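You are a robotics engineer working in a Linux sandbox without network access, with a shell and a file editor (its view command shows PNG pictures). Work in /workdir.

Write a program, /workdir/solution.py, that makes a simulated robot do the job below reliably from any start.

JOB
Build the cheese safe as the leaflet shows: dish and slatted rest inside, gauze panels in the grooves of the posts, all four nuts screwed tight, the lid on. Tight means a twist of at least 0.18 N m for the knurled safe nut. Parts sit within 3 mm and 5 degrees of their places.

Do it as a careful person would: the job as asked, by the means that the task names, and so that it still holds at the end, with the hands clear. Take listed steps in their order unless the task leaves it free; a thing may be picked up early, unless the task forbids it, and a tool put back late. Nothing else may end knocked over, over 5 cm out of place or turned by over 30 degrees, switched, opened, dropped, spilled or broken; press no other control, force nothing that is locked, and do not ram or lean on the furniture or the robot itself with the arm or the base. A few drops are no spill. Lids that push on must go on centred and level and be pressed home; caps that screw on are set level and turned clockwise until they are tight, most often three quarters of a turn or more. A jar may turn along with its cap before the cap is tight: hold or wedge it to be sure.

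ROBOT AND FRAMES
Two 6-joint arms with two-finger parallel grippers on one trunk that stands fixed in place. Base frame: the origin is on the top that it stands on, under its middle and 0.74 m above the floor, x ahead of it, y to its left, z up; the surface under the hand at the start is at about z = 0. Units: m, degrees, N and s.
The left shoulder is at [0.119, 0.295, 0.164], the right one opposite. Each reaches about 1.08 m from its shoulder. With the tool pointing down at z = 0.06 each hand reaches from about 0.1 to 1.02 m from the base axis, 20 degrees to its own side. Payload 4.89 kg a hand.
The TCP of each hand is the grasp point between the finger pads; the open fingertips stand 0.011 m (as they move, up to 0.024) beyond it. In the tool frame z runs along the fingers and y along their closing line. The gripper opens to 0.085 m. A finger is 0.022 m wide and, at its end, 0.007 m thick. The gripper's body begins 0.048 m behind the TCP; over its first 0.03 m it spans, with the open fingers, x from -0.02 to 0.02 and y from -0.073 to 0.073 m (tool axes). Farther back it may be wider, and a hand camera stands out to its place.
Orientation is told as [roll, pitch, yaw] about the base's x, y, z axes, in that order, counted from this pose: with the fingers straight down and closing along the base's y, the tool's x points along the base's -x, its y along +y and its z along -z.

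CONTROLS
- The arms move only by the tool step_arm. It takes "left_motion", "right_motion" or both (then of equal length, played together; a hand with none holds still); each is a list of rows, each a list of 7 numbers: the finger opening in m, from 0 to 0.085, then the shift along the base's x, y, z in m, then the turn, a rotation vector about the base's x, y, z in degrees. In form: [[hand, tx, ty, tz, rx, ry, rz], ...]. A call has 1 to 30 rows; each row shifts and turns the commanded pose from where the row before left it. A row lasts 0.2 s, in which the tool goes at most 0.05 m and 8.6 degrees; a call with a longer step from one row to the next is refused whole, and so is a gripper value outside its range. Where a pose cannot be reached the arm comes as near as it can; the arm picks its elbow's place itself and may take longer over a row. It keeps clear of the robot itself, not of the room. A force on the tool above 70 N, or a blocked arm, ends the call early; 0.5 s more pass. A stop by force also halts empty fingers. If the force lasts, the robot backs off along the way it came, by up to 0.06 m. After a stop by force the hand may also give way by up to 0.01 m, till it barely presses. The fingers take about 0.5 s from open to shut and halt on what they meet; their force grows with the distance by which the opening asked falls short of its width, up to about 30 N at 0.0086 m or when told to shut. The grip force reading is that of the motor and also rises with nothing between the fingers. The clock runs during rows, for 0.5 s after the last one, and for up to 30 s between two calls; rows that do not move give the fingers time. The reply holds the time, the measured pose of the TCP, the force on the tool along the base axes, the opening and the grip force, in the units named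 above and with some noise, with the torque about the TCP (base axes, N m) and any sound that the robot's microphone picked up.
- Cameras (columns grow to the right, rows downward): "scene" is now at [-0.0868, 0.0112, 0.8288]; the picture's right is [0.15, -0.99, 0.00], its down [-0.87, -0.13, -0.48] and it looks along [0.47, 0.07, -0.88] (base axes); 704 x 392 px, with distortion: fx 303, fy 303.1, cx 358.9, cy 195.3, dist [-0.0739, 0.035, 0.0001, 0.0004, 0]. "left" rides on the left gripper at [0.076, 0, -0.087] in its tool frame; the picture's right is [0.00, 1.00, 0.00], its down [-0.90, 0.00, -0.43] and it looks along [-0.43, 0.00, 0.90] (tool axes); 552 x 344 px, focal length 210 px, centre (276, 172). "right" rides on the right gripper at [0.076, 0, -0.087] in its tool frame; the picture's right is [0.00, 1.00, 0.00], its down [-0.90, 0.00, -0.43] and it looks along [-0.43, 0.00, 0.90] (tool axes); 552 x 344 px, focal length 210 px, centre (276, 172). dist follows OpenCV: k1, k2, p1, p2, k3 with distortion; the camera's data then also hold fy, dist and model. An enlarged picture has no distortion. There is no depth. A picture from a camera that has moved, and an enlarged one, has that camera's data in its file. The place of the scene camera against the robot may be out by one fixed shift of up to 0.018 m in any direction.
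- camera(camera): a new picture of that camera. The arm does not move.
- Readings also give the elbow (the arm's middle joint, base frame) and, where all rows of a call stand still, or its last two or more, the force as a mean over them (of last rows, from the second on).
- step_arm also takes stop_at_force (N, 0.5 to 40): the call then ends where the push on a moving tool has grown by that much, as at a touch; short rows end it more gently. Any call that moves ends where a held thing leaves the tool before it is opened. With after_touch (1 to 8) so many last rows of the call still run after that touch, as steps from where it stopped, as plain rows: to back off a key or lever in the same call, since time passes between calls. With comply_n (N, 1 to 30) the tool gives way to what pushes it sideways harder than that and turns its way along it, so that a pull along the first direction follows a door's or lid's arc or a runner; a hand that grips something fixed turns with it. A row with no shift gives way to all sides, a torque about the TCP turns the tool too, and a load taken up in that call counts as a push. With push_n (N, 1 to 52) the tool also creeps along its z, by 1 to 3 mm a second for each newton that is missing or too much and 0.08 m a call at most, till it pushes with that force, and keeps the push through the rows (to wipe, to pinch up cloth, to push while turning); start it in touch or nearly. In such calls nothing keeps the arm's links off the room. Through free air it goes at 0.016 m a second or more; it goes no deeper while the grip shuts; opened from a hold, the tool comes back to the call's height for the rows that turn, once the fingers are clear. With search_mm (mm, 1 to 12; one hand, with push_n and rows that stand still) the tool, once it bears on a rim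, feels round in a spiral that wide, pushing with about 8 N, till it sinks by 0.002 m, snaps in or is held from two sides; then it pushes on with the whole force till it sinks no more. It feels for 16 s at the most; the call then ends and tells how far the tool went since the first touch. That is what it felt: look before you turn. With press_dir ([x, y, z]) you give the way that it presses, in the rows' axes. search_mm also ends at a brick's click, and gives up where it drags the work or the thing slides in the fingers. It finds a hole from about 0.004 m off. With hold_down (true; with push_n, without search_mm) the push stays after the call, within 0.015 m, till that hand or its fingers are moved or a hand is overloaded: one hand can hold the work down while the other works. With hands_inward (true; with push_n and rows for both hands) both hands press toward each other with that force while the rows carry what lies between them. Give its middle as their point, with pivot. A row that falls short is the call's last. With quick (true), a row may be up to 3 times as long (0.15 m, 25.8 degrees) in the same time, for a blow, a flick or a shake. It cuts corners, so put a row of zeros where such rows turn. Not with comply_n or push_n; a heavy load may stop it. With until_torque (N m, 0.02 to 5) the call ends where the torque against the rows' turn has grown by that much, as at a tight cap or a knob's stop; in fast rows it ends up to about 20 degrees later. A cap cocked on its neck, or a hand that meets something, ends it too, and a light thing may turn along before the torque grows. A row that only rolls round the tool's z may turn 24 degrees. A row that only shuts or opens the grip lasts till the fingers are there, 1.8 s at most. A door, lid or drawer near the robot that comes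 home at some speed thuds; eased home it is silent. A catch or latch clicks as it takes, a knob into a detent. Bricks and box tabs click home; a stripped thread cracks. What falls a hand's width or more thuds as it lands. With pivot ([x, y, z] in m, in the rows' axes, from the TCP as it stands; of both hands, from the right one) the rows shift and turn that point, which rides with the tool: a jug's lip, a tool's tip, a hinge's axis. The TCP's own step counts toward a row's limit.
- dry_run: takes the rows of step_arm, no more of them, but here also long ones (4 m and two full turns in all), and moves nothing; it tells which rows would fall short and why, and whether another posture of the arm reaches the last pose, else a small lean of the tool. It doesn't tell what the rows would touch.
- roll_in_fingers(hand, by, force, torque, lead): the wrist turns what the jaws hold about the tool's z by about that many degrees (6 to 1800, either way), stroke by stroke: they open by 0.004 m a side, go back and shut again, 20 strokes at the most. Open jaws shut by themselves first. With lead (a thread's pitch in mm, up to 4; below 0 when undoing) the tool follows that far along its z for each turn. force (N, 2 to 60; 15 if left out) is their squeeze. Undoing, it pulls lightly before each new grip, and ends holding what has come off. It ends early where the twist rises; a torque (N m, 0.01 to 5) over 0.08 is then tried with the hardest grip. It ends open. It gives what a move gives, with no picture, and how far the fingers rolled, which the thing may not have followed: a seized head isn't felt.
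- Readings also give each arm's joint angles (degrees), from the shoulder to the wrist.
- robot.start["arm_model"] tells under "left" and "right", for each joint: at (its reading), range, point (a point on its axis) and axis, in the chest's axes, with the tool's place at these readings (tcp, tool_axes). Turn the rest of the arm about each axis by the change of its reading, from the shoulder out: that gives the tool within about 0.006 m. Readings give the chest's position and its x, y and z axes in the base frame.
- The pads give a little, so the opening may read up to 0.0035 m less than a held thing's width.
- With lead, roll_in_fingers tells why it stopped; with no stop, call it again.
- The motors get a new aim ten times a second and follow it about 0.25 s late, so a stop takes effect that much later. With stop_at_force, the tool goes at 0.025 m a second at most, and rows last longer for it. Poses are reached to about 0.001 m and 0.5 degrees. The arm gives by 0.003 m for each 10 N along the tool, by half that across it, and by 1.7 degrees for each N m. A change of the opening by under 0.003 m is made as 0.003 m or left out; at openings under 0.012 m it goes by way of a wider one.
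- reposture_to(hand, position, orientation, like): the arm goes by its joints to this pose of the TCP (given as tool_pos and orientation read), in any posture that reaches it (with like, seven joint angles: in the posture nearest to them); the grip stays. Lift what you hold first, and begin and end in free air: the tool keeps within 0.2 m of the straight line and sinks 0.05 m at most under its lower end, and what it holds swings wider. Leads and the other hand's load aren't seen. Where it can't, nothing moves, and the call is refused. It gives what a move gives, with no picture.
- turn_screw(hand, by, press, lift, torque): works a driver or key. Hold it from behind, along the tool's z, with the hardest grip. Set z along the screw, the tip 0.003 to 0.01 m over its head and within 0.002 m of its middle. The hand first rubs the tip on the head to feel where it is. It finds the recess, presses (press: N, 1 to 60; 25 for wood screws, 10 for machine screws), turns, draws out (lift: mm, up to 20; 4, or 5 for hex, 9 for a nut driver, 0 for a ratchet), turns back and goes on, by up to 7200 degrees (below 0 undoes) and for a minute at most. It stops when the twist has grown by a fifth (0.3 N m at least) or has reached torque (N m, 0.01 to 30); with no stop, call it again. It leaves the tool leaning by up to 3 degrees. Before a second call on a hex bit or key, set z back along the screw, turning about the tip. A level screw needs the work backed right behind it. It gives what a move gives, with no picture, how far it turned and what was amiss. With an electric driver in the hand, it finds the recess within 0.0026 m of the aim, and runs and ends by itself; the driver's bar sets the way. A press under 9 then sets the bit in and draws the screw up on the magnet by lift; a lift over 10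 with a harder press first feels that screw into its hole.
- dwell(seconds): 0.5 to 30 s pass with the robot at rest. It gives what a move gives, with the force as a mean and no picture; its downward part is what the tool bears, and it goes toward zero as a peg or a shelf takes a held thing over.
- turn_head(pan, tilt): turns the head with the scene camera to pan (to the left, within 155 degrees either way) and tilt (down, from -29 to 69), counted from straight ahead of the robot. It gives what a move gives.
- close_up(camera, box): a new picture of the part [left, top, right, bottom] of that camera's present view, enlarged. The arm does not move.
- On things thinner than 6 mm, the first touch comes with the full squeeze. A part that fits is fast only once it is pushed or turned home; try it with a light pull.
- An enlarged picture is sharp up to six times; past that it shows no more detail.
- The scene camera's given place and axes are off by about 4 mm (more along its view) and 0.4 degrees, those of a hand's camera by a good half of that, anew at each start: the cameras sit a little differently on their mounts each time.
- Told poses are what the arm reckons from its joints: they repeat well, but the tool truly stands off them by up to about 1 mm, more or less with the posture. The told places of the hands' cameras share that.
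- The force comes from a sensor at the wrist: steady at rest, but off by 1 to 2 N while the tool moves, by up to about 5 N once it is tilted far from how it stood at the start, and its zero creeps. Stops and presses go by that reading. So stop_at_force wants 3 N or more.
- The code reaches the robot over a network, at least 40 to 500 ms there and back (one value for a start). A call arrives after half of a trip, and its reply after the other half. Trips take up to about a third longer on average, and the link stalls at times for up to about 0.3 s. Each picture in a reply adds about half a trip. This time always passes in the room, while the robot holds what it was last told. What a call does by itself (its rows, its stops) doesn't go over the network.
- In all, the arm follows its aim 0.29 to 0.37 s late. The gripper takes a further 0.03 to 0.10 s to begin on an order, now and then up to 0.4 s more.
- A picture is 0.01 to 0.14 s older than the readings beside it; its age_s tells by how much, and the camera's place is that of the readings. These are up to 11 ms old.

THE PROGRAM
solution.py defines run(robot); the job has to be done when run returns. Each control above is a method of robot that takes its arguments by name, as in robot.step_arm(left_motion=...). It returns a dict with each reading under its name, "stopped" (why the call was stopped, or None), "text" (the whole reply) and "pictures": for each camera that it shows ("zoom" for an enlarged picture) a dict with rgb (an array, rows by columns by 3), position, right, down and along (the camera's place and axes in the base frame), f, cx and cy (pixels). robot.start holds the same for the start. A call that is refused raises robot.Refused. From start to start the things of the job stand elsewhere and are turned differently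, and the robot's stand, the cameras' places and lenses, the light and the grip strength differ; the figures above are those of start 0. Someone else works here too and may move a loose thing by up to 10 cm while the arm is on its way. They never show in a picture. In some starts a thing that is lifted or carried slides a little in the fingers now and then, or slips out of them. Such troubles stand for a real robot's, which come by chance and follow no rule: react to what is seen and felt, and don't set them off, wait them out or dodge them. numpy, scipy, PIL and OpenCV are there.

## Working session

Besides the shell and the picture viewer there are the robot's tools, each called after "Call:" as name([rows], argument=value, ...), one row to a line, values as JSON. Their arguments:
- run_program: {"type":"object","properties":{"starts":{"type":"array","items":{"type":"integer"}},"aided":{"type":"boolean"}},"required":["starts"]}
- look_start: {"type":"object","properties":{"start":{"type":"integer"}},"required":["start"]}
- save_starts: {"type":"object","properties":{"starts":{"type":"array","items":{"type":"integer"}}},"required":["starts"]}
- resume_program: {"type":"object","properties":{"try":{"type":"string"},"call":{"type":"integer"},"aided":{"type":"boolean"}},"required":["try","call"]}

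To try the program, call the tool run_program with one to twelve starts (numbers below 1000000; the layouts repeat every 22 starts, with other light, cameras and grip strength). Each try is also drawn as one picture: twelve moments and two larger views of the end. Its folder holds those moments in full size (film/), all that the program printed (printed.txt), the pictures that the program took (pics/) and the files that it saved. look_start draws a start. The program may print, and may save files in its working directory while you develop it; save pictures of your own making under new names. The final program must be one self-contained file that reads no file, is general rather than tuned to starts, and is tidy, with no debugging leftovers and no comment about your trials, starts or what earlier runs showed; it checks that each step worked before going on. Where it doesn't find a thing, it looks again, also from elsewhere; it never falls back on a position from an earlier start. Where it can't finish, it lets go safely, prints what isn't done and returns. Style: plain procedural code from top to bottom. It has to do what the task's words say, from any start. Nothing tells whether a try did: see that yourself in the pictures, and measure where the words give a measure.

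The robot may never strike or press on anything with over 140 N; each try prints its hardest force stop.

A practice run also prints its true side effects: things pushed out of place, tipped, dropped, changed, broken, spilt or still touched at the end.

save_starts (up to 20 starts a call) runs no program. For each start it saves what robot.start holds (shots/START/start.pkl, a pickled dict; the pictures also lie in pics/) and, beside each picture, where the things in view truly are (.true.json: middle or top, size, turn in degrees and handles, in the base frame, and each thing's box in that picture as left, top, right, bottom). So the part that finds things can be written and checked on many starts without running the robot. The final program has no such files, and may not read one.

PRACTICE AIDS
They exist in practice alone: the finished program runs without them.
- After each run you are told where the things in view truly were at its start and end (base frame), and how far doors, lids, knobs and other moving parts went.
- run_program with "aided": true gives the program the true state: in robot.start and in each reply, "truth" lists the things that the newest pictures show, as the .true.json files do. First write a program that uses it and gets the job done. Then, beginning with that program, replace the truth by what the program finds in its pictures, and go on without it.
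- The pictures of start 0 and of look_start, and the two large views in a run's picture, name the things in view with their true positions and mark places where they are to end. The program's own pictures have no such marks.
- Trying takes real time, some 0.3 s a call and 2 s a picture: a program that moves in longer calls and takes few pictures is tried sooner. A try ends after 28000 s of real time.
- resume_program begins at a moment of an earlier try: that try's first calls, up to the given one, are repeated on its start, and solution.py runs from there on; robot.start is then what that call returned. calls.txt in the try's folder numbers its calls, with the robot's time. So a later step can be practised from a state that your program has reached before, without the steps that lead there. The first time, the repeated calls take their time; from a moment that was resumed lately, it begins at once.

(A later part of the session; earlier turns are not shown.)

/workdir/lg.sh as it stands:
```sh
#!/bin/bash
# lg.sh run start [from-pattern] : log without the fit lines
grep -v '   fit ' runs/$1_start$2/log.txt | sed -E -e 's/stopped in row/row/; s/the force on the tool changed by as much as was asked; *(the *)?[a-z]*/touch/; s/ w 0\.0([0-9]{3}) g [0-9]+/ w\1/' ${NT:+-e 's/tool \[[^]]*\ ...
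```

```bash
cd /workdir && for p in "279 229.2 267" "281 248.1 284" "284 277.7 309" "284 380.9 419" "285 178.4 200" "281 322.2 337" "289 360.2 374" "278 160 194"; do set -- $p; echo "== $p"; awk -v a=$2 -v b=$3 '$1+0>=a && $1+0<=b' runs/041_start$1/log.txt | grep -v -E "option|kept|spots|CHECK" | sed -E 's/the force on the tool changed by as much as was asked/touch/' | cut -c1-220 | head -14; done
```

```text
== 279 229.2 267
 229.2 closed tool [174.8 -112.5 114.0 | 20.2 -0.1 44.6] F [1.8, -2.7, 0.8] T [-0.2, -0.31, 0.01] w 0.0076 g 25
 254.1 STOP stopped in row 6 (right hand): touch; the  tool [239.8 -147.3 136.0 | -0.7 0.3 44.8] F [-0.3, -0.9, 1.3] T [0.14, -0.04, 0.03] w 0.0064 g 24 
 257.9 RESULT levered mode 0
 266.9    fit short [194.7 -178.9 68.4 | -65.4 -86.9 -78.8] share 0.14 0.26 0.08 478 colour 0.52 zoom 1.7
 266.9    fit short [194.6 -178.8 68.3 | -64.8 -86.7 -79.5] share 0.14 0.25 0.08 478 colour 0.53 zoom 1.7
 266.9    fit short [197.7 -183.3 68.9 | 83.9 -77.4 132.0] share 0.11 0.22 0.06 450 colour 0.66 zoom 1.7
 266.9    fit short [197.0 -182.2 67.6 | 84.5 -76.2 131.1] share 0.14 0.25 0.08 427 colour 0.66 zoom 1.7
 266.9    fit short [190.5 -173.2 70.1 | 79.6 -81.9 136.7] share 0.19 0.29 0.12 474 colour 0.41 zoom 1.7
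 266.9    fit short [190.3 -173.0 70.4 | 79.7 -82.0 136.4] share 0.19 0.29 0.12 474 colour 0.39 zoom 1.7
 266.9    fit short [173.7 -148.5 2.5 | -89.9 -0.8 -54.3] share 0.66 0.72 0.61 446 colour 1.00 zoom 1.7
 266.9    fit short [173.7 -148.5 2.6 | -90.0 -0.7 -54.3] share 0.67 0.72 0.62 446 colour 1.00 zoom 1.7
 266.9    fit short [185.7 -71.9 0.8 | -86.8 0.0 -144.2] share 0.42 0.46 0.39 444 colour 1.00 zoom 1.7
 266.9    fit short [185.7 -71.9 0.8 | -86.8 -0.1 -144.2] share 0.42 0.46 0.39 444 colour 1.00 zoom 1.7
 266.9 inspected short 2 2 [173.7 -148.5 2.6 | -90.0 -0.7 -54.3] 0.67 hunt [0.51 0.21 0.17]
== 281 248.1 284
 248.1 closed tool [159.7 -83.0 114.5 | 20.6 -0.3 44.8] F [3.8, -1.2, 1.2] T [-0.55, -0.14, 0.13] w 0.0076 g 32
 271.2 STOP stopped in row 9 (right hand): touch; the  tool [224.7 -115.9 131.4 | -0.5 0.0 44.9] F [0.3, -0.7, 1.3] T [0.16, -0.03, -0.02] w 0.0061 g 31 
 274.9 RESULT levered mode 0
 283.3    fit short [280.2 -65.4 66.6 | 168.5 -86.4 -122.8] share 0.13 0.20 0.08 474 colour 0.46 zoom 1.7
 283.3    fit short [280.2 -65.5 66.4 | 169.1 -86.4 -123.4] share 0.13 0.20 0.08 474 colour 0.46 zoom 1.7
 283.3    fit short [272.5 -57.6 67.3 | -110.8 -80.3 155.4] share 0.10 0.19 0.05 473 colour 0.45 zoom 1.7
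 283.3    fit short [272.5 -57.5 66.8 | -110.4 -80.2 155.2] share 0.10 0.20 0.06 473 colour 0.45 zoom 1.7
 283.3    fit short [282.4 -65.5 70.0 | 150.4 -83.2 -103.7] share 0.10 0.15 0.06 474 colour 0.38 zoom 1.7
 283.3    fit short [283.6 -69.2 68.2 | 122.5 -83.5 -77.8] share 0.14 0.22 0.09 474 colour 0.57 zoom 1.7
 283.3    fit short [244.1 -23.2 2.2 | -90.0 0.3 134.3] share 0.58 0.66 0.52 403 colour 1.00 zoom 1.7
 283.3    fit short [244.1 -23.2 2.2 | -90.1 0.3 134.3] share 0.59 0.66 0.52 403 colour 1.00 zoom 1.7
 283.3    fit short [242.4 -99.7 5.9 | -92.7 -0.0 44.3] share 0.40 0.42 0.38 399 colour 1.00 zoom 1.7
 283.3    fit short [242.3 -99.8 5.9 | -92.7 -0.1 44.3] share 0.40 0.42 0.38 399 colour 1.00 zoom 1.7
 283.3 inspected short 2 2 [166.1 -99.3 2.1 | 89.9 0.3 134.3] 0.59 hunt [0.46 0.24 0.17]
== 284 277.7 309
 277.7 closed tool [172.0 41.7 115.4 | -20.9 0.0 -45.3] F [2.0, 1.1, -1.0] T [0.24, -0.14, -0.05] w 0.0079 g 23
 295.8 STOP stopped in row 12 (left hand): touch; the  tool [239.0 49.9 123.1 | 0.2 0.1 -44.7] F [0.0, 0.2, 0.7] T [-0.06, -0.07, 0.02] w 0.0059 g 21 
 300.0 RESULT levered mode 0
 308.9    fit short [250.7 49.0 1.3 | -10.2 7.9 126.6] share 0.12 0.19 0.08 473 colour 0.51 zoom 1.7
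 308.9    fit short [249.9 47.5 -0.1 | -9.2 10.8 125.5] share 0.13 0.25 0.07 473 colour 0.54 zoom 1.7
 308.9    fit short [251.4 51.1 4.5 | -17.1 8.2 131.7] share 0.11 0.17 0.07 475 colour 0.51 zoom 1.7
 308.9    fit short [251.7 49.2 4.0 | -16.9 10.3 132.0] share 0.11 0.18 0.07 475 colour 0.51 zoom 1.7
 308.9    fit short [247.9 45.4 3.6 | 1.3 6.2 132.4] share 0.12 0.20 0.07 474 colour 0.30 zoom 1.7
 308.9    fit short [244.9 44.6 4.0 | 2.7 8.1 132.0] share 0.11 0.20 0.06 473 colour 0.35 zoom 1.7
 308.9    fit short [262.1 54.6 4.1 | -90.6 -0.5 119.0] share 0.58 0.64 0.53 351 colour 0.91 zoom 1.7
 308.9    fit short [262.1 54.6 3.8 | -90.5 -0.4 119.0] share 0.58 0.64 0.53 352 colour 0.94 zoom 1.7
 308.9    fit short [241.7 -19.2 3.0 | -89.4 -0.5 29.3] share 0.40 0.46 0.34 351 colour 0.98 zoom 1.7
 308.9    fit short [241.7 -19.2 3.0 | -89.5 -0.3 29.3] share 0.40 0.46 0.34 351 colour 0.98 zoom 1.7
 308.9 inspected short 2 2 [166.8 1.7 2.8 | 89.5 -0.4 119.0] 0.58 hunt [0.44 0.22 0.21]
== 284 380.9 419
 380.9 closed tool [195.1 68.5 119.0 | 12.6 0.1 28.9] F [1.4, -2.3, 2.2] T [-0.28, -0.14, -0.03] w 0.0079 g 22
 404.4 STOP stopped in row 11 (right hand): touch; the tool [240.2 -50.3 125.3 | -0.6 -0.1 45.0] F [-0.2, 1.2, 0.6] T [-0.21, -0.05, 0.0] w 0.0059 g 21 
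 408.9 RESULT levered mode 1
 418.3    fit short [202.4 -89.6 54.4 | -24.1 89.8 21.0] share 0.50 0.59 0.42 451 colour 1.00 zoom 1.7
 418.3    fit short [202.4 -89.6 54.3 | -25.4 89.9 19.7] share 0.49 0.59 0.41 451 colour 1.00 zoom 1.7
 418.3    fit short [202.4 -89.6 54.4 | -22.4 89.9 22.6] share 0.49 0.58 0.42 451 colour 1.00 zoom 1.7
 418.3    fit short [202.4 -89.6 54.3 | -24.9 89.8 20.1] share 0.50 0.59 0.42 451 colour 1.00 zoom 1.7
 418.3    fit short [202.4 -89.6 54.4 | -26.7 89.8 18.3] share 0.50 0.59 0.42 451 colour 1.00 zoom 1.7
 418.3    fit short [202.4 -89.6 54.3 | -23.7 89.8 21.3] share 0.50 0.59 0.42 451 colour 1.00 zoom 1.7
 418.3    fit short [240.8 -51.3 -0.4 | -0.1 -0.1 44.9] share 0.51 0.58 0.46 451 colour 1.00 zoom 1.7
 418.3    fit short [240.8 -51.3 -0.4 | -0.1 -0.1 44.9] share 0.51 0.58 0.46 451 colour 1.00 zoom 1.7
 418.3    fit short [202.4 -89.6 54.3 | -24.8 89.9 20.2] share 0.49 0.59 0.42 451 colour 1.00 zoom 1.7
 418.3    fit short [202.4 -89.6 54.3 | -22.0 89.8 23.0] share 0.49 0.59 0.42 451 colour 1.00 zoom 1.7
 418.3    fit short [240.7 -51.3 -0.4 | -0.0 -0.0 44.9] share 0.55 0.58 0.52 451 colour 1.00 zoom 1.7
== 285 178.4 200
 178.4    fit long [159.7 -19.3 11.2 | -37.1 -3.5 -44.0] share 0.09 0.24 0.04 471 colour 0.42 zoom 1.6
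 178.4    fit long [164.0 -14.6 9.4 | -35.1 -2.5 -42.7] share 0.14 0.29 0.07 471 colour 0.34 zoom 1.6
 178.4    fit long [157.7 -21.0 11.7 | -45.4 -4.7 -45.2] share 0.09 0.22 0.04 472 colour 0.67 zoom 1.6
 178.4    fit long [157.9 -21.0 11.3 | -45.4 -4.7 -45.1] share 0.10 0.22 0.04 472 colour 0.67 zoom 1.6
 178.4    fit long [164.2 -14.6 6.5 | -19.9 -2.5 -42.6] share 0.11 0.27 0.04 474 colour 0.37 zoom 1.6
 178.4    fit long [163.9 -14.8 5.3 | -17.9 -2.6 -43.0] share 0.12 0.27 0.05 474 colour 0.37 zoom 1.6
 178.4    fit long [228.6 53.4 2.7 | -89.3 0.1 136.6] share 0.63 0.70 0.57 423 colour 0.96 zoom 1.6
 178.4    fit long [228.6 53.4 2.8 | -89.4 0.1 136.6] share 0.63 0.70 0.58 423 colour 0.96 zoom 1.6
 178.4 inspected long 1 2 [228.6 53.4 2.8 | -89.4 0.1 136.6] 0.63 hunt [0.49 0.26 0.21]
 178.4 STATE long 1 [0.191 0.014 0.003] [228.6 53.4 2.8 | -89.4 0.1 136.6] TRUE [([0.191, 0.013, 0.003], 137.0, 90)]
 178.4 MODE 0
 178.4 lever plan left long 1 cost 1.53 [6.3e+01 6.9e+01 1.2e-02] length 0.109 stop [141.8 -38.3 28.4 | -0.1 -29.4 46.7] touch [225.2 49.9 30.9 | -22.6 -0.1 -43.4]
 199.3    fit long [228.9 53.4 2.6 | -89.2 0.1 136.5] share 0.06 0.11 0.03 205 colour 0.06 zoom 2.0
 199.3 RESULT TROUBLE mode 0 the long 1 is not where it was
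== 281 322.2 337
 322.2    fit short [144.6 -121.6 4.0 | 90.9 -0.1 134.9] share 0.65 0.73 0.58 421 colour 1.00 zoom 1.7
 322.2    fit short [144.6 -121.6 4.1 | 90.9 -0.1 134.9] share 0.65 0.73 0.58 421 colour 1.00 zoom 1.7
 322.2    fit short [144.6 -121.6 4.1 | 90.7 -0.3 134.9] share 0.64 0.72 0.57 421 colour 1.00 zoom 1.7
 322.2    fit short [144.6 -121.6 4.0 | 90.9 -0.1 134.9] share 0.65 0.72 0.58 421 colour 1.00 zoom 1.7
 322.2    fit short [144.6 -121.7 3.9 | 91.1 0.0 134.9] share 0.64 0.72 0.57 421 colour 1.00 zoom 1.7
 322.2    fit short [144.6 -121.6 4.0 | 90.9 -0.1 134.9] share 0.65 0.72 0.58 421 colour 1.00 zoom 1.7
 322.2    fit short [221.8 -44.7 2.2 | -88.9 -0.2 134.9] share 0.65 0.72 0.59 421 colour 1.00 zoom 1.7
 322.2    fit short [221.8 -44.7 2.2 | -89.0 -0.1 134.9] share 0.65 0.72 0.58 421 colour 1.00 zoom 1.7
 322.2    fit short [221.3 -122.1 3.4 | -89.8 0.4 44.9] share 0.45 0.48 0.42 421 colour 1.00 zoom 1.7
 322.2    fit short [221.3 -122.1 3.4 | -89.8 0.1 45.0] share 0.45 0.48 0.42 421 colour 1.00 zoom 1.7
 322.2 inspected short 2 2 [221.8 -44.7 2.2 | -89.0 -0.1 134.9] 0.65 hunt [0.52 0.29 0.13]
 322.2 STATE short 2 [ 0.183 -0.083  0.003] [221.8 -44.7 2.2 | -89.0 -0.1 134.9] TRUE [([0.183, -0.083, 0.003], 135.0, 90)]
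 322.2 MODE 1
 322.2 lever plan left short 2 cost 1.24 [7.1e+01 7.7e+01 1.2e-02] length 0.109 stop [125.6 -130.5 27.3 | -0.8 -44.2 0.5] touch [218.6 -48.0 30.3 | -23.0 0.1 -45.1]
== 289 360.2 374
 360.2    fit short [235.5 152.8 -1.2 | 17.1 -5.7 -88.5] share 0.13 0.28 0.06 353 colour 0.30 zoom 1.6
 360.2    fit short [235.1 154.6 -2.2 | 16.6 -4.3 -89.3] share 0.13 0.27 0.06 355 colour 0.32 zoom 1.6
 360.2    fit short [232.9 152.7 -1.9 | 8.7 -5.3 -89.9] share 0.17 0.35 0.09 327 colour 0.38 zoom 1.6
 360.2    fit short [232.9 154.3 -3.4 | 8.8 -4.4 -89.7] share 0.16 0.32 0.08 327 colour 0.36 zoom 1.6
 360.2    fit short [238.5 153.0 1.8 | 30.8 -5.0 -90.5] share 0.15 0.28 0.08 389 colour 0.28 zoom 1.6
 360.2    fit short [238.4 154.9 1.0 | 31.1 -3.7 -90.7] share 0.14 0.25 0.08 393 colour 0.30 zoom 1.6
 360.2    fit short [179.0 99.2 1.9 | -88.6 -1.6 -0.2] share 0.43 0.49 0.37 417 colour 0.94 zoom 1.6
 360.2    fit short [179.0 99.2 1.9 | -88.6 -1.6 -0.2] share 0.43 0.49 0.38 417 colour 0.94 zoom 1.6
 360.2    fit short [125.6 153.6 2.4 | -89.7 1.1 -89.9] share 0.56 0.66 0.48 415 colour 0.90 zoom 1.6
 360.2    fit short [125.7 153.6 2.5 | -89.9 1.1 -89.9] share 0.58 0.67 0.50 414 colour 0.88 zoom 1.6
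 360.2 inspected short 2 2 [125.7 153.6 2.5 | -89.9 1.1 -89.9] 0.58 hunt [0.46 0.15 0.14]
 360.2 STATE short 2 [0.18  0.154 0.003] [125.7 153.6 2.5 | -89.9 1.1 -89.9] TRUE [([0.18, 0.155, 0.003], -90.0, 90)]
 360.2 RESULT tilt 90 mode 0
 360.2 MODE 1
== 278 160 194
 172.0 DROPPED long 1 [180.4 286.7 13.8 | 39.9 0.0 0.0]
 180.4    fit long [180.0 288.5 14.8 | 41.9 -3.3 -3.5] share 0.16 0.32 0.08 472 colour 0.49 zoom 1.9
 180.4    fit long [180.0 288.6 14.3 | 42.1 -3.4 -3.5] share 0.16 0.32 0.08 472 colour 0.49 zoom 1.9
 180.4    fit long [179.8 287.8 18.4 | 40.8 -3.4 -3.5] share 0.16 0.31 0.08 472 colour 0.48 zoom 1.9
 180.4    fit long [179.8 287.8 18.5 | 40.9 -3.4 -3.6] share 0.16 0.31 0.09 472 colour 0.48 zoom 1.9
 180.4    fit long [179.8 291.0 19.6 | 55.8 -2.8 -3.6] share 0.17 0.33 0.09 473 colour 0.48 zoom 1.9
 180.4    fit long [179.8 291.1 19.2 | 56.1 -2.8 -3.6] share 0.18 0.34 0.10 473 colour 0.48 zoom 1.9
 180.4    fit long [174.9 188.0 3.4 | 90.1 -0.2 176.7] share 0.46 0.64 0.33 422 colour 0.97 zoom 1.9
 180.4    fit long [174.9 188.0 3.4 | 90.0 -0.3 176.7] share 0.46 0.64 0.33 422 colour 0.97 zoom 1.9
 180.4 inspected long 1 2 [174.9 188.0 3.4 | 90.0 -0.3 176.7] 0.46 hunt [0.46 0.31 0.29]
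 193.9    fit long [174.8 187.6 2.6 | 89.9 0.1 176.6] share 0.69 0.74 0.64 420 colour 1.00 zoom 1.9
 193.9    fit long [174.8 187.6 2.6 | 89.9 0.1 176.6] share 0.69 0.74 0.64 420 colour 1.00 zoom 1.9
 193.9    fit long [174.8 187.6 2.8 | 89.8 -0.0 176.6] share 0.69 0.74 0.64 420 colour 1.00 zoom 1.9
 193.9    fit long [174.8 187.6 2.6 | 89.9 0.1 176.6] share 0.69 0.74 0.65 420 colour 1.00 zoom 1.9
```

```bash
cd /workdir && ls runs/041_start279/ runs/041_start279/pics | head -120; sed -n '/^ *7[0-9] /,/^ *9[5-9] /p' runs/041_start279/calls.txt | cut -c1-160 | head -40
```

```text
runs/041_start279/:
calls.txt
cp_109.pkl
cp_151.pkl
cp_49.pkl
cp_66.pkl
film
film.png
k_001_short2.pkl
k_002_short2.pkl
k_003_short2.pkl
k_004_short2.pkl
k_005_short2.pkl
log.txt
pics
printed.txt
solution.py

runs/041_start279/pics:
000_left.json
000_left.png
000_right.json
000_right.png
000_scene.json
000_scene.png
005_right.json
005_right.png
006_zoom.json
006_zoom.png
007_zoom.json
007_zoom.png
008_zoom.json
008_zoom.png
011_left.json
011_left.png
012_zoom.json
012_zoom.png
013_zoom.json
013_zoom.png
019_zoom.json
019_zoom.png
023_zoom.json
023_zoom.png
026_zoom.json
026_zoom.png
036_zoom.json
036_zoom.png
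048_zoom.json
048_zoom.png
054_zoom.json
054_zoom.png
058_zoom.json
058_zoom.png
061_zoom.json
061_zoom.png
071_zoom.json
071_zoom.png
083_zoom.json
083_zoom.png
086_zoom.json
086_zoom.png
091_zoom.json
091_zoom.png
097_zoom.json
097_zoom.png
104_left.json
104_left.png
106_left.json
106_left.png
109_left.json
109_left.png
111_left.json
111_left.png
113_left.json
113_left.png
115_left.json
115_left.png
118_left.json
118_left.png
119_left.json
119_left.png
133_zoom.json
133_zoom.png
136_zoom.json
136_zoom.png
141_zoom.json
141_zoom.png
147_zoom.json
147_zoom.png
154_right.json
154_right.png
156_right.json
156_right.png
158_right.json
158_right.png
160_right.json
160_right.png
162_right.json
162_right.png
164_right.json
164_right.png
167_right.json
167_right.png
169_right.json
169_right.png
170_right.json
170_right.png
180_zoom.json
180_zoom.png
183_zoom.json
183_zoom.png
190_zoom.json
190_zoom.png
196_zoom.json
196_zoom.png
202_right.json
202_right.png
212_zoom.json
212_zoom.png
215_zoom.json
70 184.9 s close_up
71 186.6 s step_arm
72 190.5 s step_arm
73 192.1 s step_arm
74 196.4 s step_arm
75 196.9 s close_up
76 198.6 s step_arm
77 202.3 s step_arm
78 204.0 s step_arm
79 207.3 s step_arm
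80 209.5 s step_arm
81 209.9 s camera
82 212.3 s step_arm
83 212.7 s camera
84 215.2 s step_arm
85 215.6 s camera
86 218.0 s step_arm
87 218.4 s camera
88 220.9 s step_arm
89 221.3 s camera
90 223.7 s step_arm
91 224.1 s camera
92 226.6 s step_arm
93 227.0 s camera
94 227.6 s camera
95 229.2 s step_arm
```

```bash
cd /workdir && ls runs/041_start284/film runs/041_start279/film runs/041_start281/film; awk '$2+0>=277 && $2+0<=310' runs/041_start284/calls.txt | cut -c1-150; awk '$2+0>=380 && $2+0<=420' runs/041_start284/calls.txt | cut -c1-150; ls runs/041_start284/pics | tr '\n' ' '
```

```text
runs/041_start279/film:
00_0s.png
01_20s.png
02_48s.png
03_72s.png
04_94s.png
05_133s.png
06_162s.png
07_215s.png
08_254s.png
09_308s.png
10_406s.png
11_463s.png

runs/041_start281/film:
00_0s.png
01_17s.png
02_45s.png
03_68s.png
04_95s.png
05_122s.png
06_160s.png
07_225s.png
08_269s.png
09_316s.png
10_410s.png
11_476s.png

runs/041_start284/film:
00_0s.png
01_21s.png
02_45s.png
03_66s.png
04_91s.png
05_120s.png
06_156s.png
07_213s.png
08_256s.png
09_306s.png
10_369s.png
11_419s.png
99 277.7 s step_arm
100 280.9 s step_arm
101 283.3 s step_arm
102 290.1 s dry_run
103 292.4 s step_arm
104 295.8 s step_arm
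105 297.4 s step_arm
106 300.0 s step_arm
107 300.9 s dry_run
108 304.4 s step_arm
109 304.9 s close_up
110 305.9 s dry_run
111 308.9 s step_arm
112 309.4 s close_up
145 380.9 s step_arm
146 388.1 s step_arm
147 390.9 s step_arm
148 393.3 s step_arm
149 398.4 s dry_run
150 401.2 s step_arm
151 404.4 s step_arm
152 406.4 s step_arm
153 408.9 s step_arm
154 409.7 s dry_run
155 413.3 s step_arm
156 413.8 s close_up
157 414.9 s dry_run
158 418.3 s step_arm
159 418.8 s close_up
000_left.json 000_left.png 000_right.json 000_right.png 000_scene.json 000_scene.png 005_right.json 005_right.png 006_zoom.json 006_zoom.png 007_zoom.json 007_zoom.png 008_zoom.json 008_zoom.png 011_left.json 011_left.png 012_zoom.json 012_zoom.png 013_zoom.json 013_zoom.png 014_zoom.json 014_zoom.png 020_zoom.json 020_zoom.png 024_zoom.json 024_zoom.png 027_zoom.json 027_zoom.png 037_zoom.json 037_zoom.png 049_zoom.json 049_zoom.png 055_zoom.json 055_zoom.png 059_zoom.json 059_zoom.png 062_zoom.json 062_zoom.png 072_zoom.json 072_zoom.png 086_zoom.json 086_zoom.png 089_zoom.json 089_zoom.png 097_zoom.json 097_zoom.png 103_zoom.json 103_zoom.png 110_right.json 110_right.png 112_right.json 112_right.png 114_right.json 114_right.png 116_right.json 116_right.png 118_right.json 118_right.png 121_right.json 121_right.png 123_right.json 123_right.png 124_right.json 124_right.png 136_zoom.json 136_zoom.png 140_zoom.json 140_zoom.png 145_zoom.json 145_zoom.png 150_zoom.json 150_zoom.png 152_zoom.json 152_zoom.png 159_left.json 159_left.png 161_left.json 161_left.png 163_left.json 163_left.png 165_left.json 165_left.png 168_left.json 168_left.png 170_left.json 170_left.png 172_left.json 172_left.png 174_left.json 174_left.png 175_left.json 175_left.png 189_zoom.json 189_zoom.png 192_zoom.json 192_zoom.png 
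```

View /workdir/runs/041_start284/film.png

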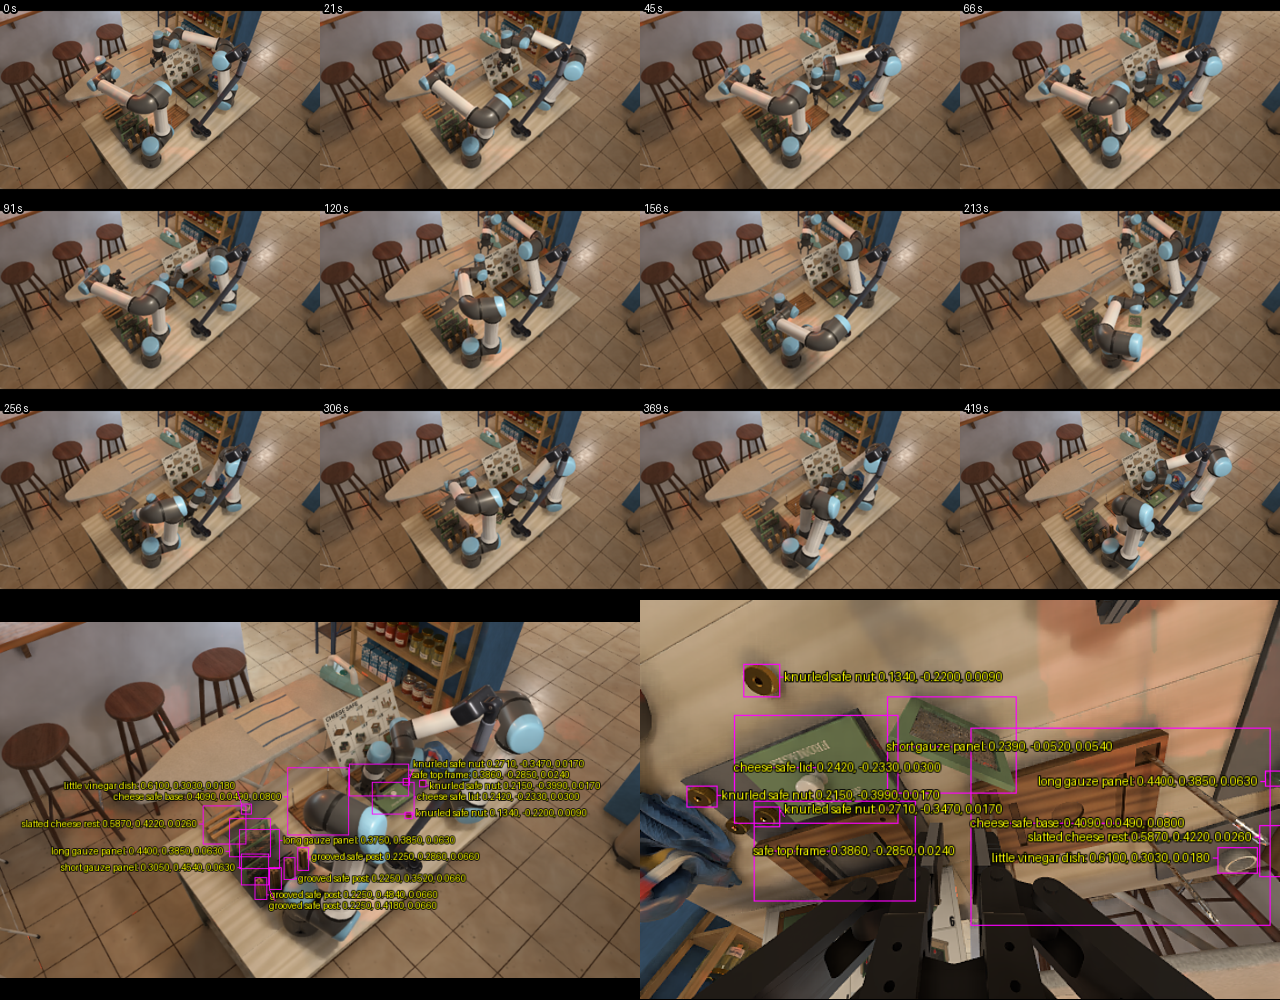

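```bash
cd /workdir && python3 -c "
from PIL import Image
a=Image.open('runs/041_start279/film/08_254s.png'); b=Image.open('runs/041_start281/film/08_269s.png'); print(a.size)
w,h=a.size
box=(int(w*.35),int(h*.2),int(w*.8),int(h*.8))
o=Image.new('RGB',(1500,562))
o.paste(a.crop(box).resize((750,562),Image.LANCZOS),(0,0)); o.paste(b.crop(box).resize((750,562),Image.LANCZOS),(750,0)); o.save('v/setdown.png')
fs=['runs/041_start279/pics/%s_left.png'%n for n in ('111','115','118','119')]+['runs/041_start284/pics/%s_right.png'%n for n in ('116','118','123','124')]
o=Image.new('RGB',(552*4,344*2))
for i,f in enumerate(fs): o.paste(Image.open(f).convert('RGB'),(552*(i%4),344*(i//4)))
o.save('v/stop.png')
"
```

```text
(640, 400)
```

View /workdir/v/setdown.png

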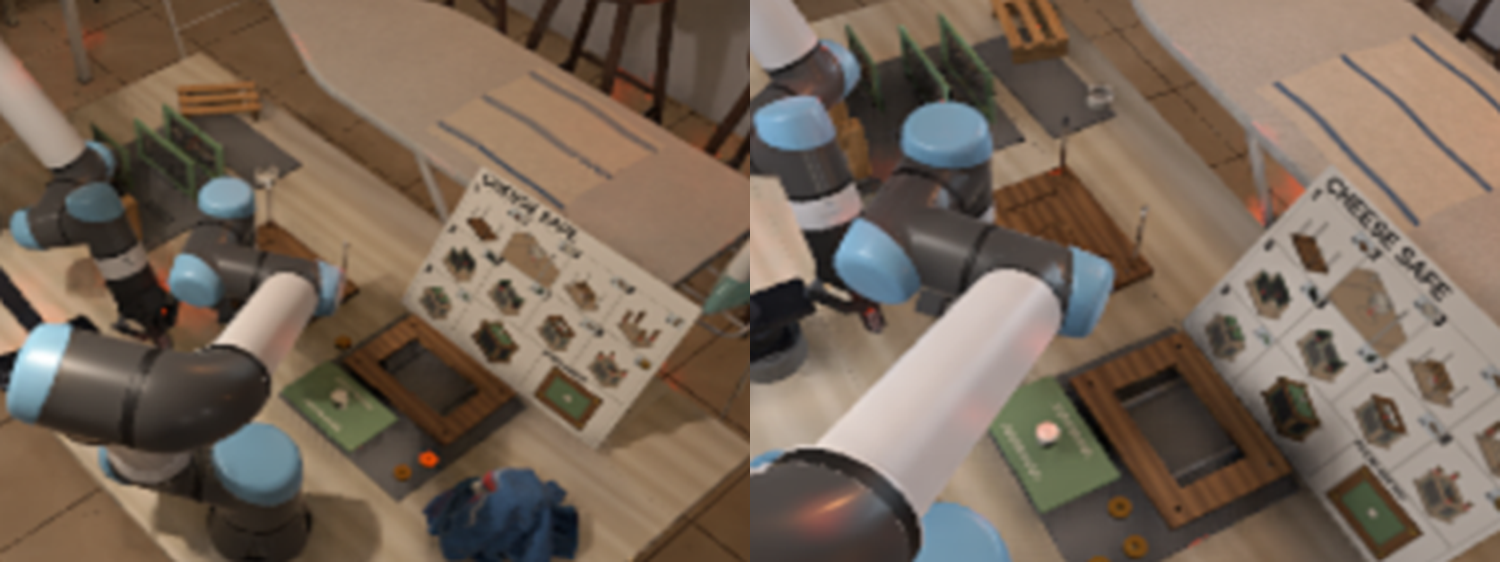

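View /workdir/v/stop.png

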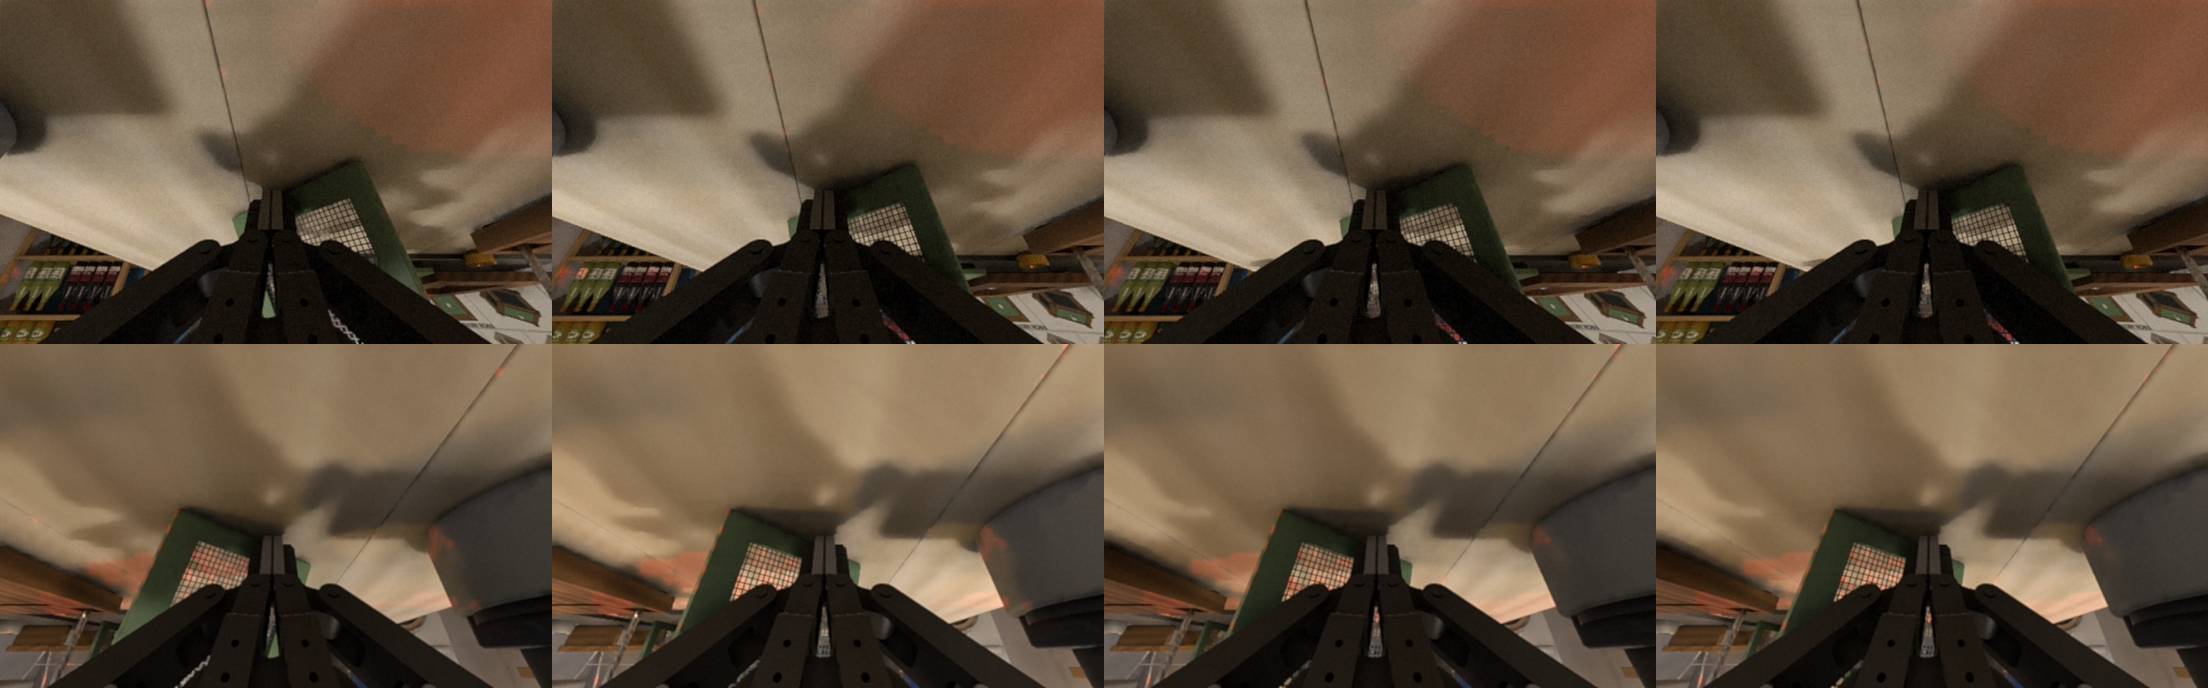

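```bash
cd /workdir && awk '$2+0>=416 && $2+0<=441' runs/041_start280/calls.txt | cut -c1-150; awk '$2+0>=430 && $2+0<=467' runs/041_start282/calls.txt | cut -c1-150; ls runs/041_start280/pics | grep png | tail -14 | tr '\n' ' '; ls runs/041_start282/pics | grep png | tail -8 | tr '\n' ' '; grep -E "^ (431.6|433.1|420.9)" runs/041_start280/log.txt | cut -c1-330;  grep -E "^ (444.2|450.0|433.0)" runs/041_start282/log.txt | cut -c1-330; ls runs/041_start280/film runs/041_start282/film | tr '\n' ' '
```

```text
188 416.8 s step_arm
189 418.1 s step_arm
190 420.9 s step_arm
191 427.7 s step_arm
192 431.6 s step_arm
193 431.7 s camera
194 433.1 s step_arm
195 436.0 s step_arm
196 438.8 s step_arm
197 440.7 s step_arm
200 430.4 s step_arm
201 433.0 s step_arm
202 439.7 s step_arm
203 444.2 s step_arm
204 444.3 s camera
205 450.0 s step_arm
206 451.0 s step_arm
207 453.8 s step_arm
208 455.7 s step_arm
209 460.2 s dry_run
210 466.5 s step_arm
186_zoom.png 189_zoom.png 194_zoom.png 206_zoom.png 209_zoom.png 216_zoom.png 220_zoom.png 228_right.png 238_zoom.png 241_zoom.png 245_zoom.png 248_zoom.png 251_zoom.png 254_zoom.png 219_zoom.png 222_zoom.png 226_zoom.png 228_zoom.png 234_zoom.png 242_right.png 254_zoom.png 257_zoom.png  420.9 STOP stopped in row 11 (left hand): the force on the tool changed by as much as was asked; the  tool [276.2 18.0 30.6 | 22.0 -0.5 91.9] F [2.9, 0.0, 0.0] T [0.02, 0.25, 0.03] w 0.0304 g 0 
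 420.9 lever touch [1.1 9.1 3.4 | 0.0 -0.3 -0.3] tool [276.2 18.0 30.6 | 22.0 -0.5 91.9] F [2.9, 0.0, 0.0] T [0.02, 0.25, 0.03] w 0.0304 g 0 stop tool [162.4 12.0 26.4 | 0.6 -30.0 46.9] F [-2.2, 1.8, 0.8] T [-0.23, -0.12, -0.11] w 0.0000 g 24
 431.6 levered tool [208.5 15.4 116.2 | 20.9 0.1 91.6] F [2.6, -0.3, 3.4] T [0.03, 0.24, 0.02] w 0.0336 g 0 stop tool [162.5 12.0 26.4 | 0.5 -30.0 47.0] F [-2.3, 2.3, 0.7] T [-0.28, -0.17, -0.14] w 0.0000 g 24
 431.6 STATE short 2 [0.236 0.018 0.002] [238.1 -36.6 2.3 | 89.9 -0.0 -178.2] TRUE [([0.191, 0.016, 0.054], 0.0, 90)]
 433.1 closed tool [209.0 15.4 116.6 | 20.8 0.1 91.6] F [2.6, 0.9, 3.9] T [0.08, 0.29, 0.0] w 0.0239 g 21
 433.0 STOP stopped in row 10 (left hand): the force on the tool changed by as much as was asked; the  tool [176.9 18.2 30.0 | 22.1 0.0 -134.1] F [0.8, 0.0, -1.9] T [-0.06, 0.02, -0.04] w 0.0301 g 0 
 433.0 lever touch [-0.5 8.2 4.0 | -0.1 -0.2 0.2] tool [176.9 18.2 30.0 | 22.1 0.0 -134.1] F [0.8, 0.0, -1.9] T [-0.06, 0.02, -0.04] w 0.0301 g 0 stop tool [266.5 -55.6 26.8 | -0.2 -45.0 -178.5] F [0.3, -1.9, 2.8] T [0.14, 0.03, -0.03] w 0.0000 g 18
 444.2 levered tool [237.8 -41.1 119.2 | 13.0 0.4 -133.8] F [0.5, 0.4, 2.1] T [-0.05, 0.02, -0.02] w 0.0340 g 0 stop tool [266.1 -55.4 26.0 | -0.2 -45.0 -178.5] F [-0.2, -1.4, -0.3] T [0.14, -0.02, -0.04] w 0.0000 g 19
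 444.2 STATE short 2 [ 0.206 -0.009  0.003] [244.1 30.0 2.7 | 90.1 0.0 -43.9] TRUE [([0.243, -0.045, 0.054], 137.0, 90)]
 450.0 closed tool [237.7 -41.1 119.2 | 12.9 0.4 -133.8] F [0.4, 0.1, 2.7] T [-0.03, 0.02, 0.0] w 0.0229 g 13
runs/041_start280/film: 00_0s.png 01_19s.png 02_50s.png 03_74s.png 04_104s.png 05_131s.png 06_175s.png 07_211s.png 08_263s.png 09_311s.png 10_413s.png 11_480s.png  runs/041_start282/film: 00_0s.png 01_27s.png 02_45s.png 03_76s.png 04_103s.png 05_127s.png 06_166s.png 07_198s.png 08_254s.png 09_330s.png 10_391s.png 11_477s.png 
```

```bash
cd /workdir && python3 -c "
from PIL import Image
fs=['runs/041_start280/pics/228_right.png','runs/041_start282/pics/242_right.png']
o=Image.new('RGB',(552*2*2//1,344*2))
for i,f in enumerate(fs): o.paste(Image.open(f).convert('RGB').resize((1104,688),Image.LANCZOS).point(lambda v: int(255*(v/255)**0.6)),(1104*i,0))
o.save('v/jam.png')
"
```

```text
(no output)
```

View /workdir/v/jam.png

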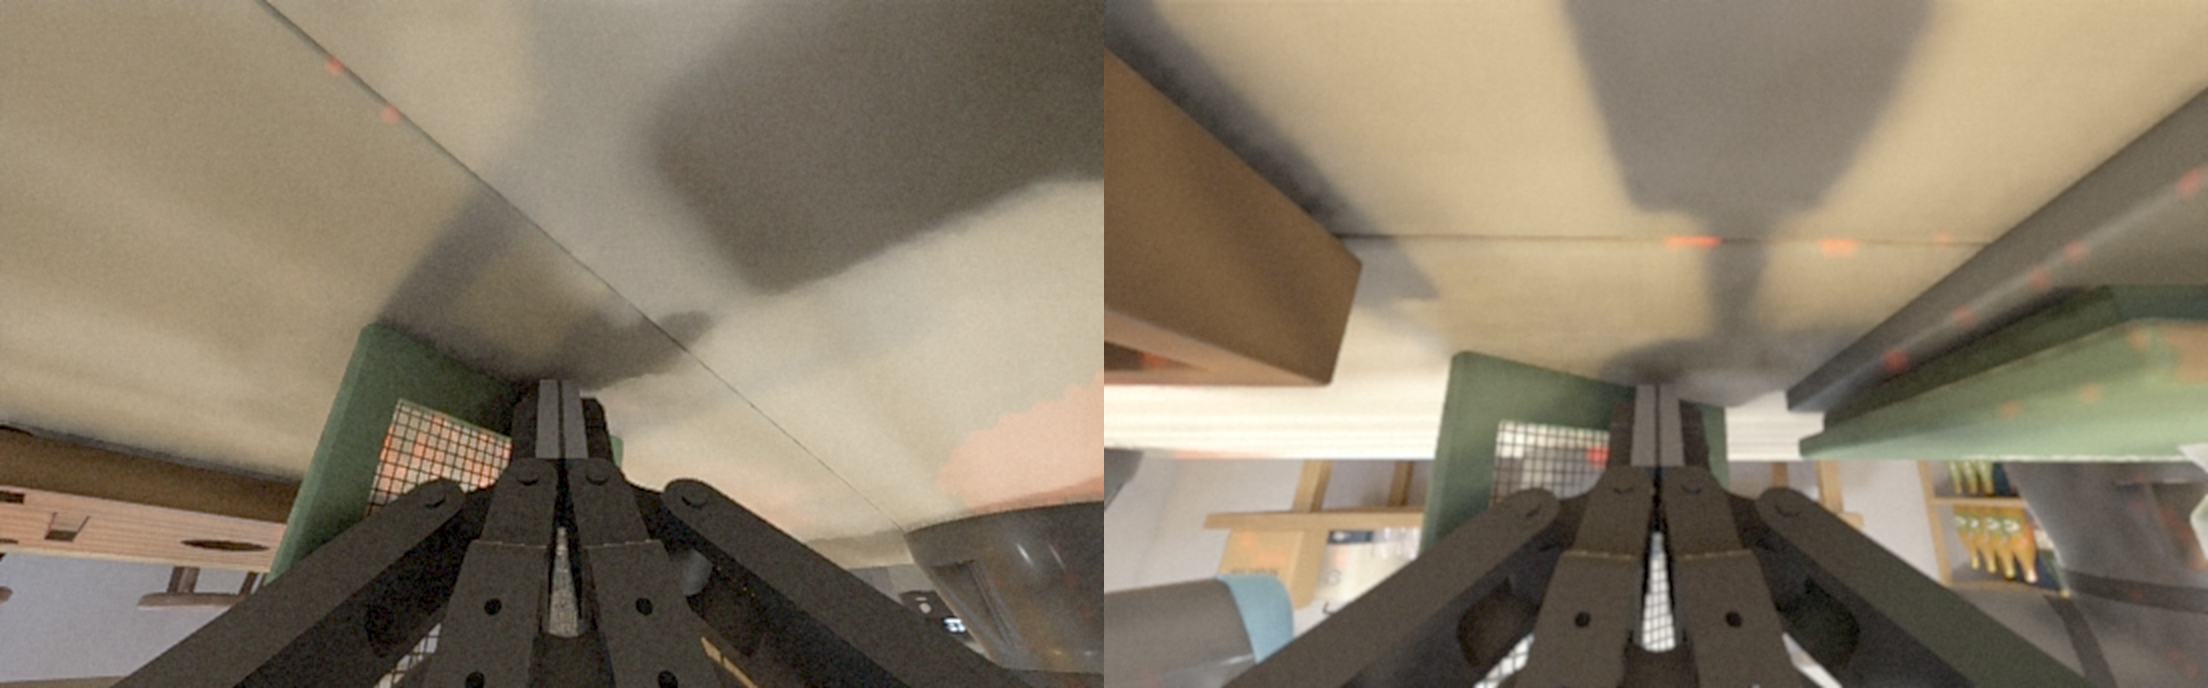

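```bash
cd /workdir && W=230 ./lg.sh 041 287 "RESULT levered" | grep -v -E "option|kept|chunk" | head -50; grep -E "mount|drag room|in slot|ready" runs/041_start287/log.txt | cut -c1-200; cat runs/041_start287/printed.txt
```

```text
 242.1 RESULT levered mode 1
 249.0 inspected long 1 2 [212.6 -78.9 87.4 | 53.5 -89.8 171.2] 0.47 hunt [0.34 0.1  0.07]
 249.0 STATE long 1 [ 0.251 -0.041  0.088] [212.6 -78.9 87.4 | 53.5 -89.8 171.2] TRUE [([0.252, -0.04, 0.087], 135.0, 90)]
 249.0 RESULT tilt 90 mode 1
 260.6 plan long 1 cost 2.26 [15.9 -0.0 113.4 | 0.0 -52.0 180.0]
 260.6 plan long 1 cost 2.33 [13.0 -0.0 116.4 | 0.0 -40.0 180.0]
 260.6 plan long 1 cost 2.33 [18.3 -0.0 109.5 | 0.0 -65.0 180.0]
 260.6 plan long 1 cost 2.43 [9.0 -0.0 117.9 | 0.0 -28.0 180.0]
 260.6 plan long 1 cost 2.44 [18.3 -0.0 109.5 | 0.0 -65.0 180.0]
 260.6 plan long 1 cost 2.64 [17.9 -0.0 115.0 | 0.0 -52.0 180.0]
 260.6 plan long 1 cost 2.70 [14.6 -0.0 118.4 | 0.0 -40.0 180.0]
 260.6 plan long 1 cost 2.73 [20.5 -0.0 110.6 | 0.0 -65.0 180.0]
 260.6 plan long 1 cost 2.74 [20.5 -0.0 110.6 | 0.0 -65.0 180.0]
 260.6 plan long 1 cost 2.79 [10.2 -0.0 120.1 | 0.0 -28.0 180.0]
 260.6 plan long 1 cost 3.01 [19.8 -0.0 116.5 | 0.0 -52.0 180.0]
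 260.6 plan long 1 cost 3.02 [22.8 -0.0 111.6 | 0.0 -65.0 180.0]
 260.6 plan long 1 cost 3.08 [16.2 -0.0 120.3 | 0.0 -40.0 180.0]
 260.6 plan long 1 cost 3.15 [22.8 -0.0 111.6 | 0.0 -65.0 180.0]
 260.6 plan long 1 cost 3.16 [11.3 -0.0 122.3 | 0.0 -28.0 180.0]
 260.6 plan long 1 cost 4.13 [15.9 0.0 113.4 | 0.0 52.0 0.0]
 260.6 plan long 1 cost 4.21 [18.3 0.0 109.5 | 0.0 65.0 0.0]
 260.6 plan long 1 cost 4.23 [13.0 0.0 116.4 | 0.0 40.0 0.0]
 260.6 plan long 1 cost 4.26 [9.0 0.0 117.9 | 0.0 28.0 0.0]
 260.6 plan long 1 cost 4.27 [18.3 0.0 109.5 | 0.0 65.0 0.0]
 260.6 plan long 1 cost 4.30 [-37.0 0.0 116.4 | 0.0 -40.0 180.0]
 260.6 plan long 1 cost 4.39 [63.0 -0.0 116.4 | 0.0 -40.0 180.0]
 260.6 plan long 1 cost 4.43 [59.0 -0.0 117.9 | 0.0 -28.0 180.0]
 260.6 plan long 1 cost 4.50 [17.9 0.0 115.0 | 0.0 52.0 0.0]
 260.6 plan long 1 cost 4.56 [20.5 0.0 110.6 | 0.0 65.0 0.0]
 260.6 plan long 1 cost 4.61 [14.6 0.0 118.4 | 0.0 40.0 0.0]
 260.6 plan long 1 cost 4.62 [20.5 0.0 110.6 | 0.0 65.0 0.0]
 260.6 plan long 1 cost 4.62 [10.2 0.0 120.1 | 0.0 28.0 0.0]
 260.6 plan long 1 cost 4.67 [-35.4 0.0 118.4 | 0.0 -40.0 180.0]
 260.6 plan long 1 cost 4.71 [65.9 -0.0 113.4 | 0.0 -52.0 180.0]
 260.6 plan long 1 cost 4.81 [60.2 -0.0 120.1 | 0.0 -28.0 180.0]
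 260.6 plan long 1 cost 4.83 [64.6 -0.0 118.4 | 0.0 -40.0 180.0]
 260.6 plan long 1 cost 4.83 [22.8 0.0 111.6 | 0.0 65.0 0.0]
 260.6 plan long 1 cost 4.88 [19.8 0.0 116.5 | 0.0 52.0 0.0]
 260.6 plan long 1 cost 4.98 [16.2 0.0 120.3 | 0.0 40.0 0.0]
 260.6 plan long 1 cost 4.99 [11.3 0.0 122.3 | 0.0 28.0 0.0]
 260.6 plan long 1 cost 5.02 [22.8 0.0 111.6 | 0.0 65.0 0.0]
 260.6 plan long 1 cost 5.05 [-33.8 0.0 120.3 | 0.0 -40.0 180.0]
 260.6 plan long 1 cost 5.19 [61.3 -0.0 122.3 | 0.0 -28.0 180.0]
 260.6 plan long 1 cost 5.20 [67.9 -0.0 115.0 | 0.0 -52.0 180.0]
 260.6 plan long 1 cost 5.26 [66.2 -0.0 120.3 | 0.0 -40.0 180.0]
 260.6 plan long 1 cost 5.55 [85.0 -0.0 113.9 | 0.0 -28.0 180.0]
 260.6 plan long 1 cost 5.88 [86.2 -0.0 116.1 | 0.0 -28.0 180.0]
 260.6 plan long 1 cost 5.97 [-63.0 0.0 112.4 | 0.0 -40.0 180.0]
 260.6 plan long 1 cost 5.97 [91.9 -0.0 67.4 | 0.0 -52.0 180.0]
 260.6 plan long 1 cost 6.07 [91.9 -0.0 67.4 | 0.0 -52.0 180.0]
  48.3 mount right [-0.5 -2.7 6.2 | -0.1 0.0 0.0] 3 touch error -6.6 [185.4 67.9 0.5 | 0.0 0.1 113.4]
  48.3 drag room 0.016173494547860698
  65.8 in slot [-40.7 -0.3 37.9 | 180.0 -0.2 90.1] tool [201.5 30.6 38.5 | -0.1 0.2 23.5] F [-0.2, 0.4, 0.9] T [-0.06, -0.02, 0.01] w 0.0468 g 0
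 121.3 mount left [1.0 -1.5 3.2 | 0.1 -0.0 -0.0] 3 touch error -3.8 [410.4 49.0 0.8 | -0.1 0.1 90.4]
 121.3 CHECKPOINT ready call 50 wall 429 cpu 16
```

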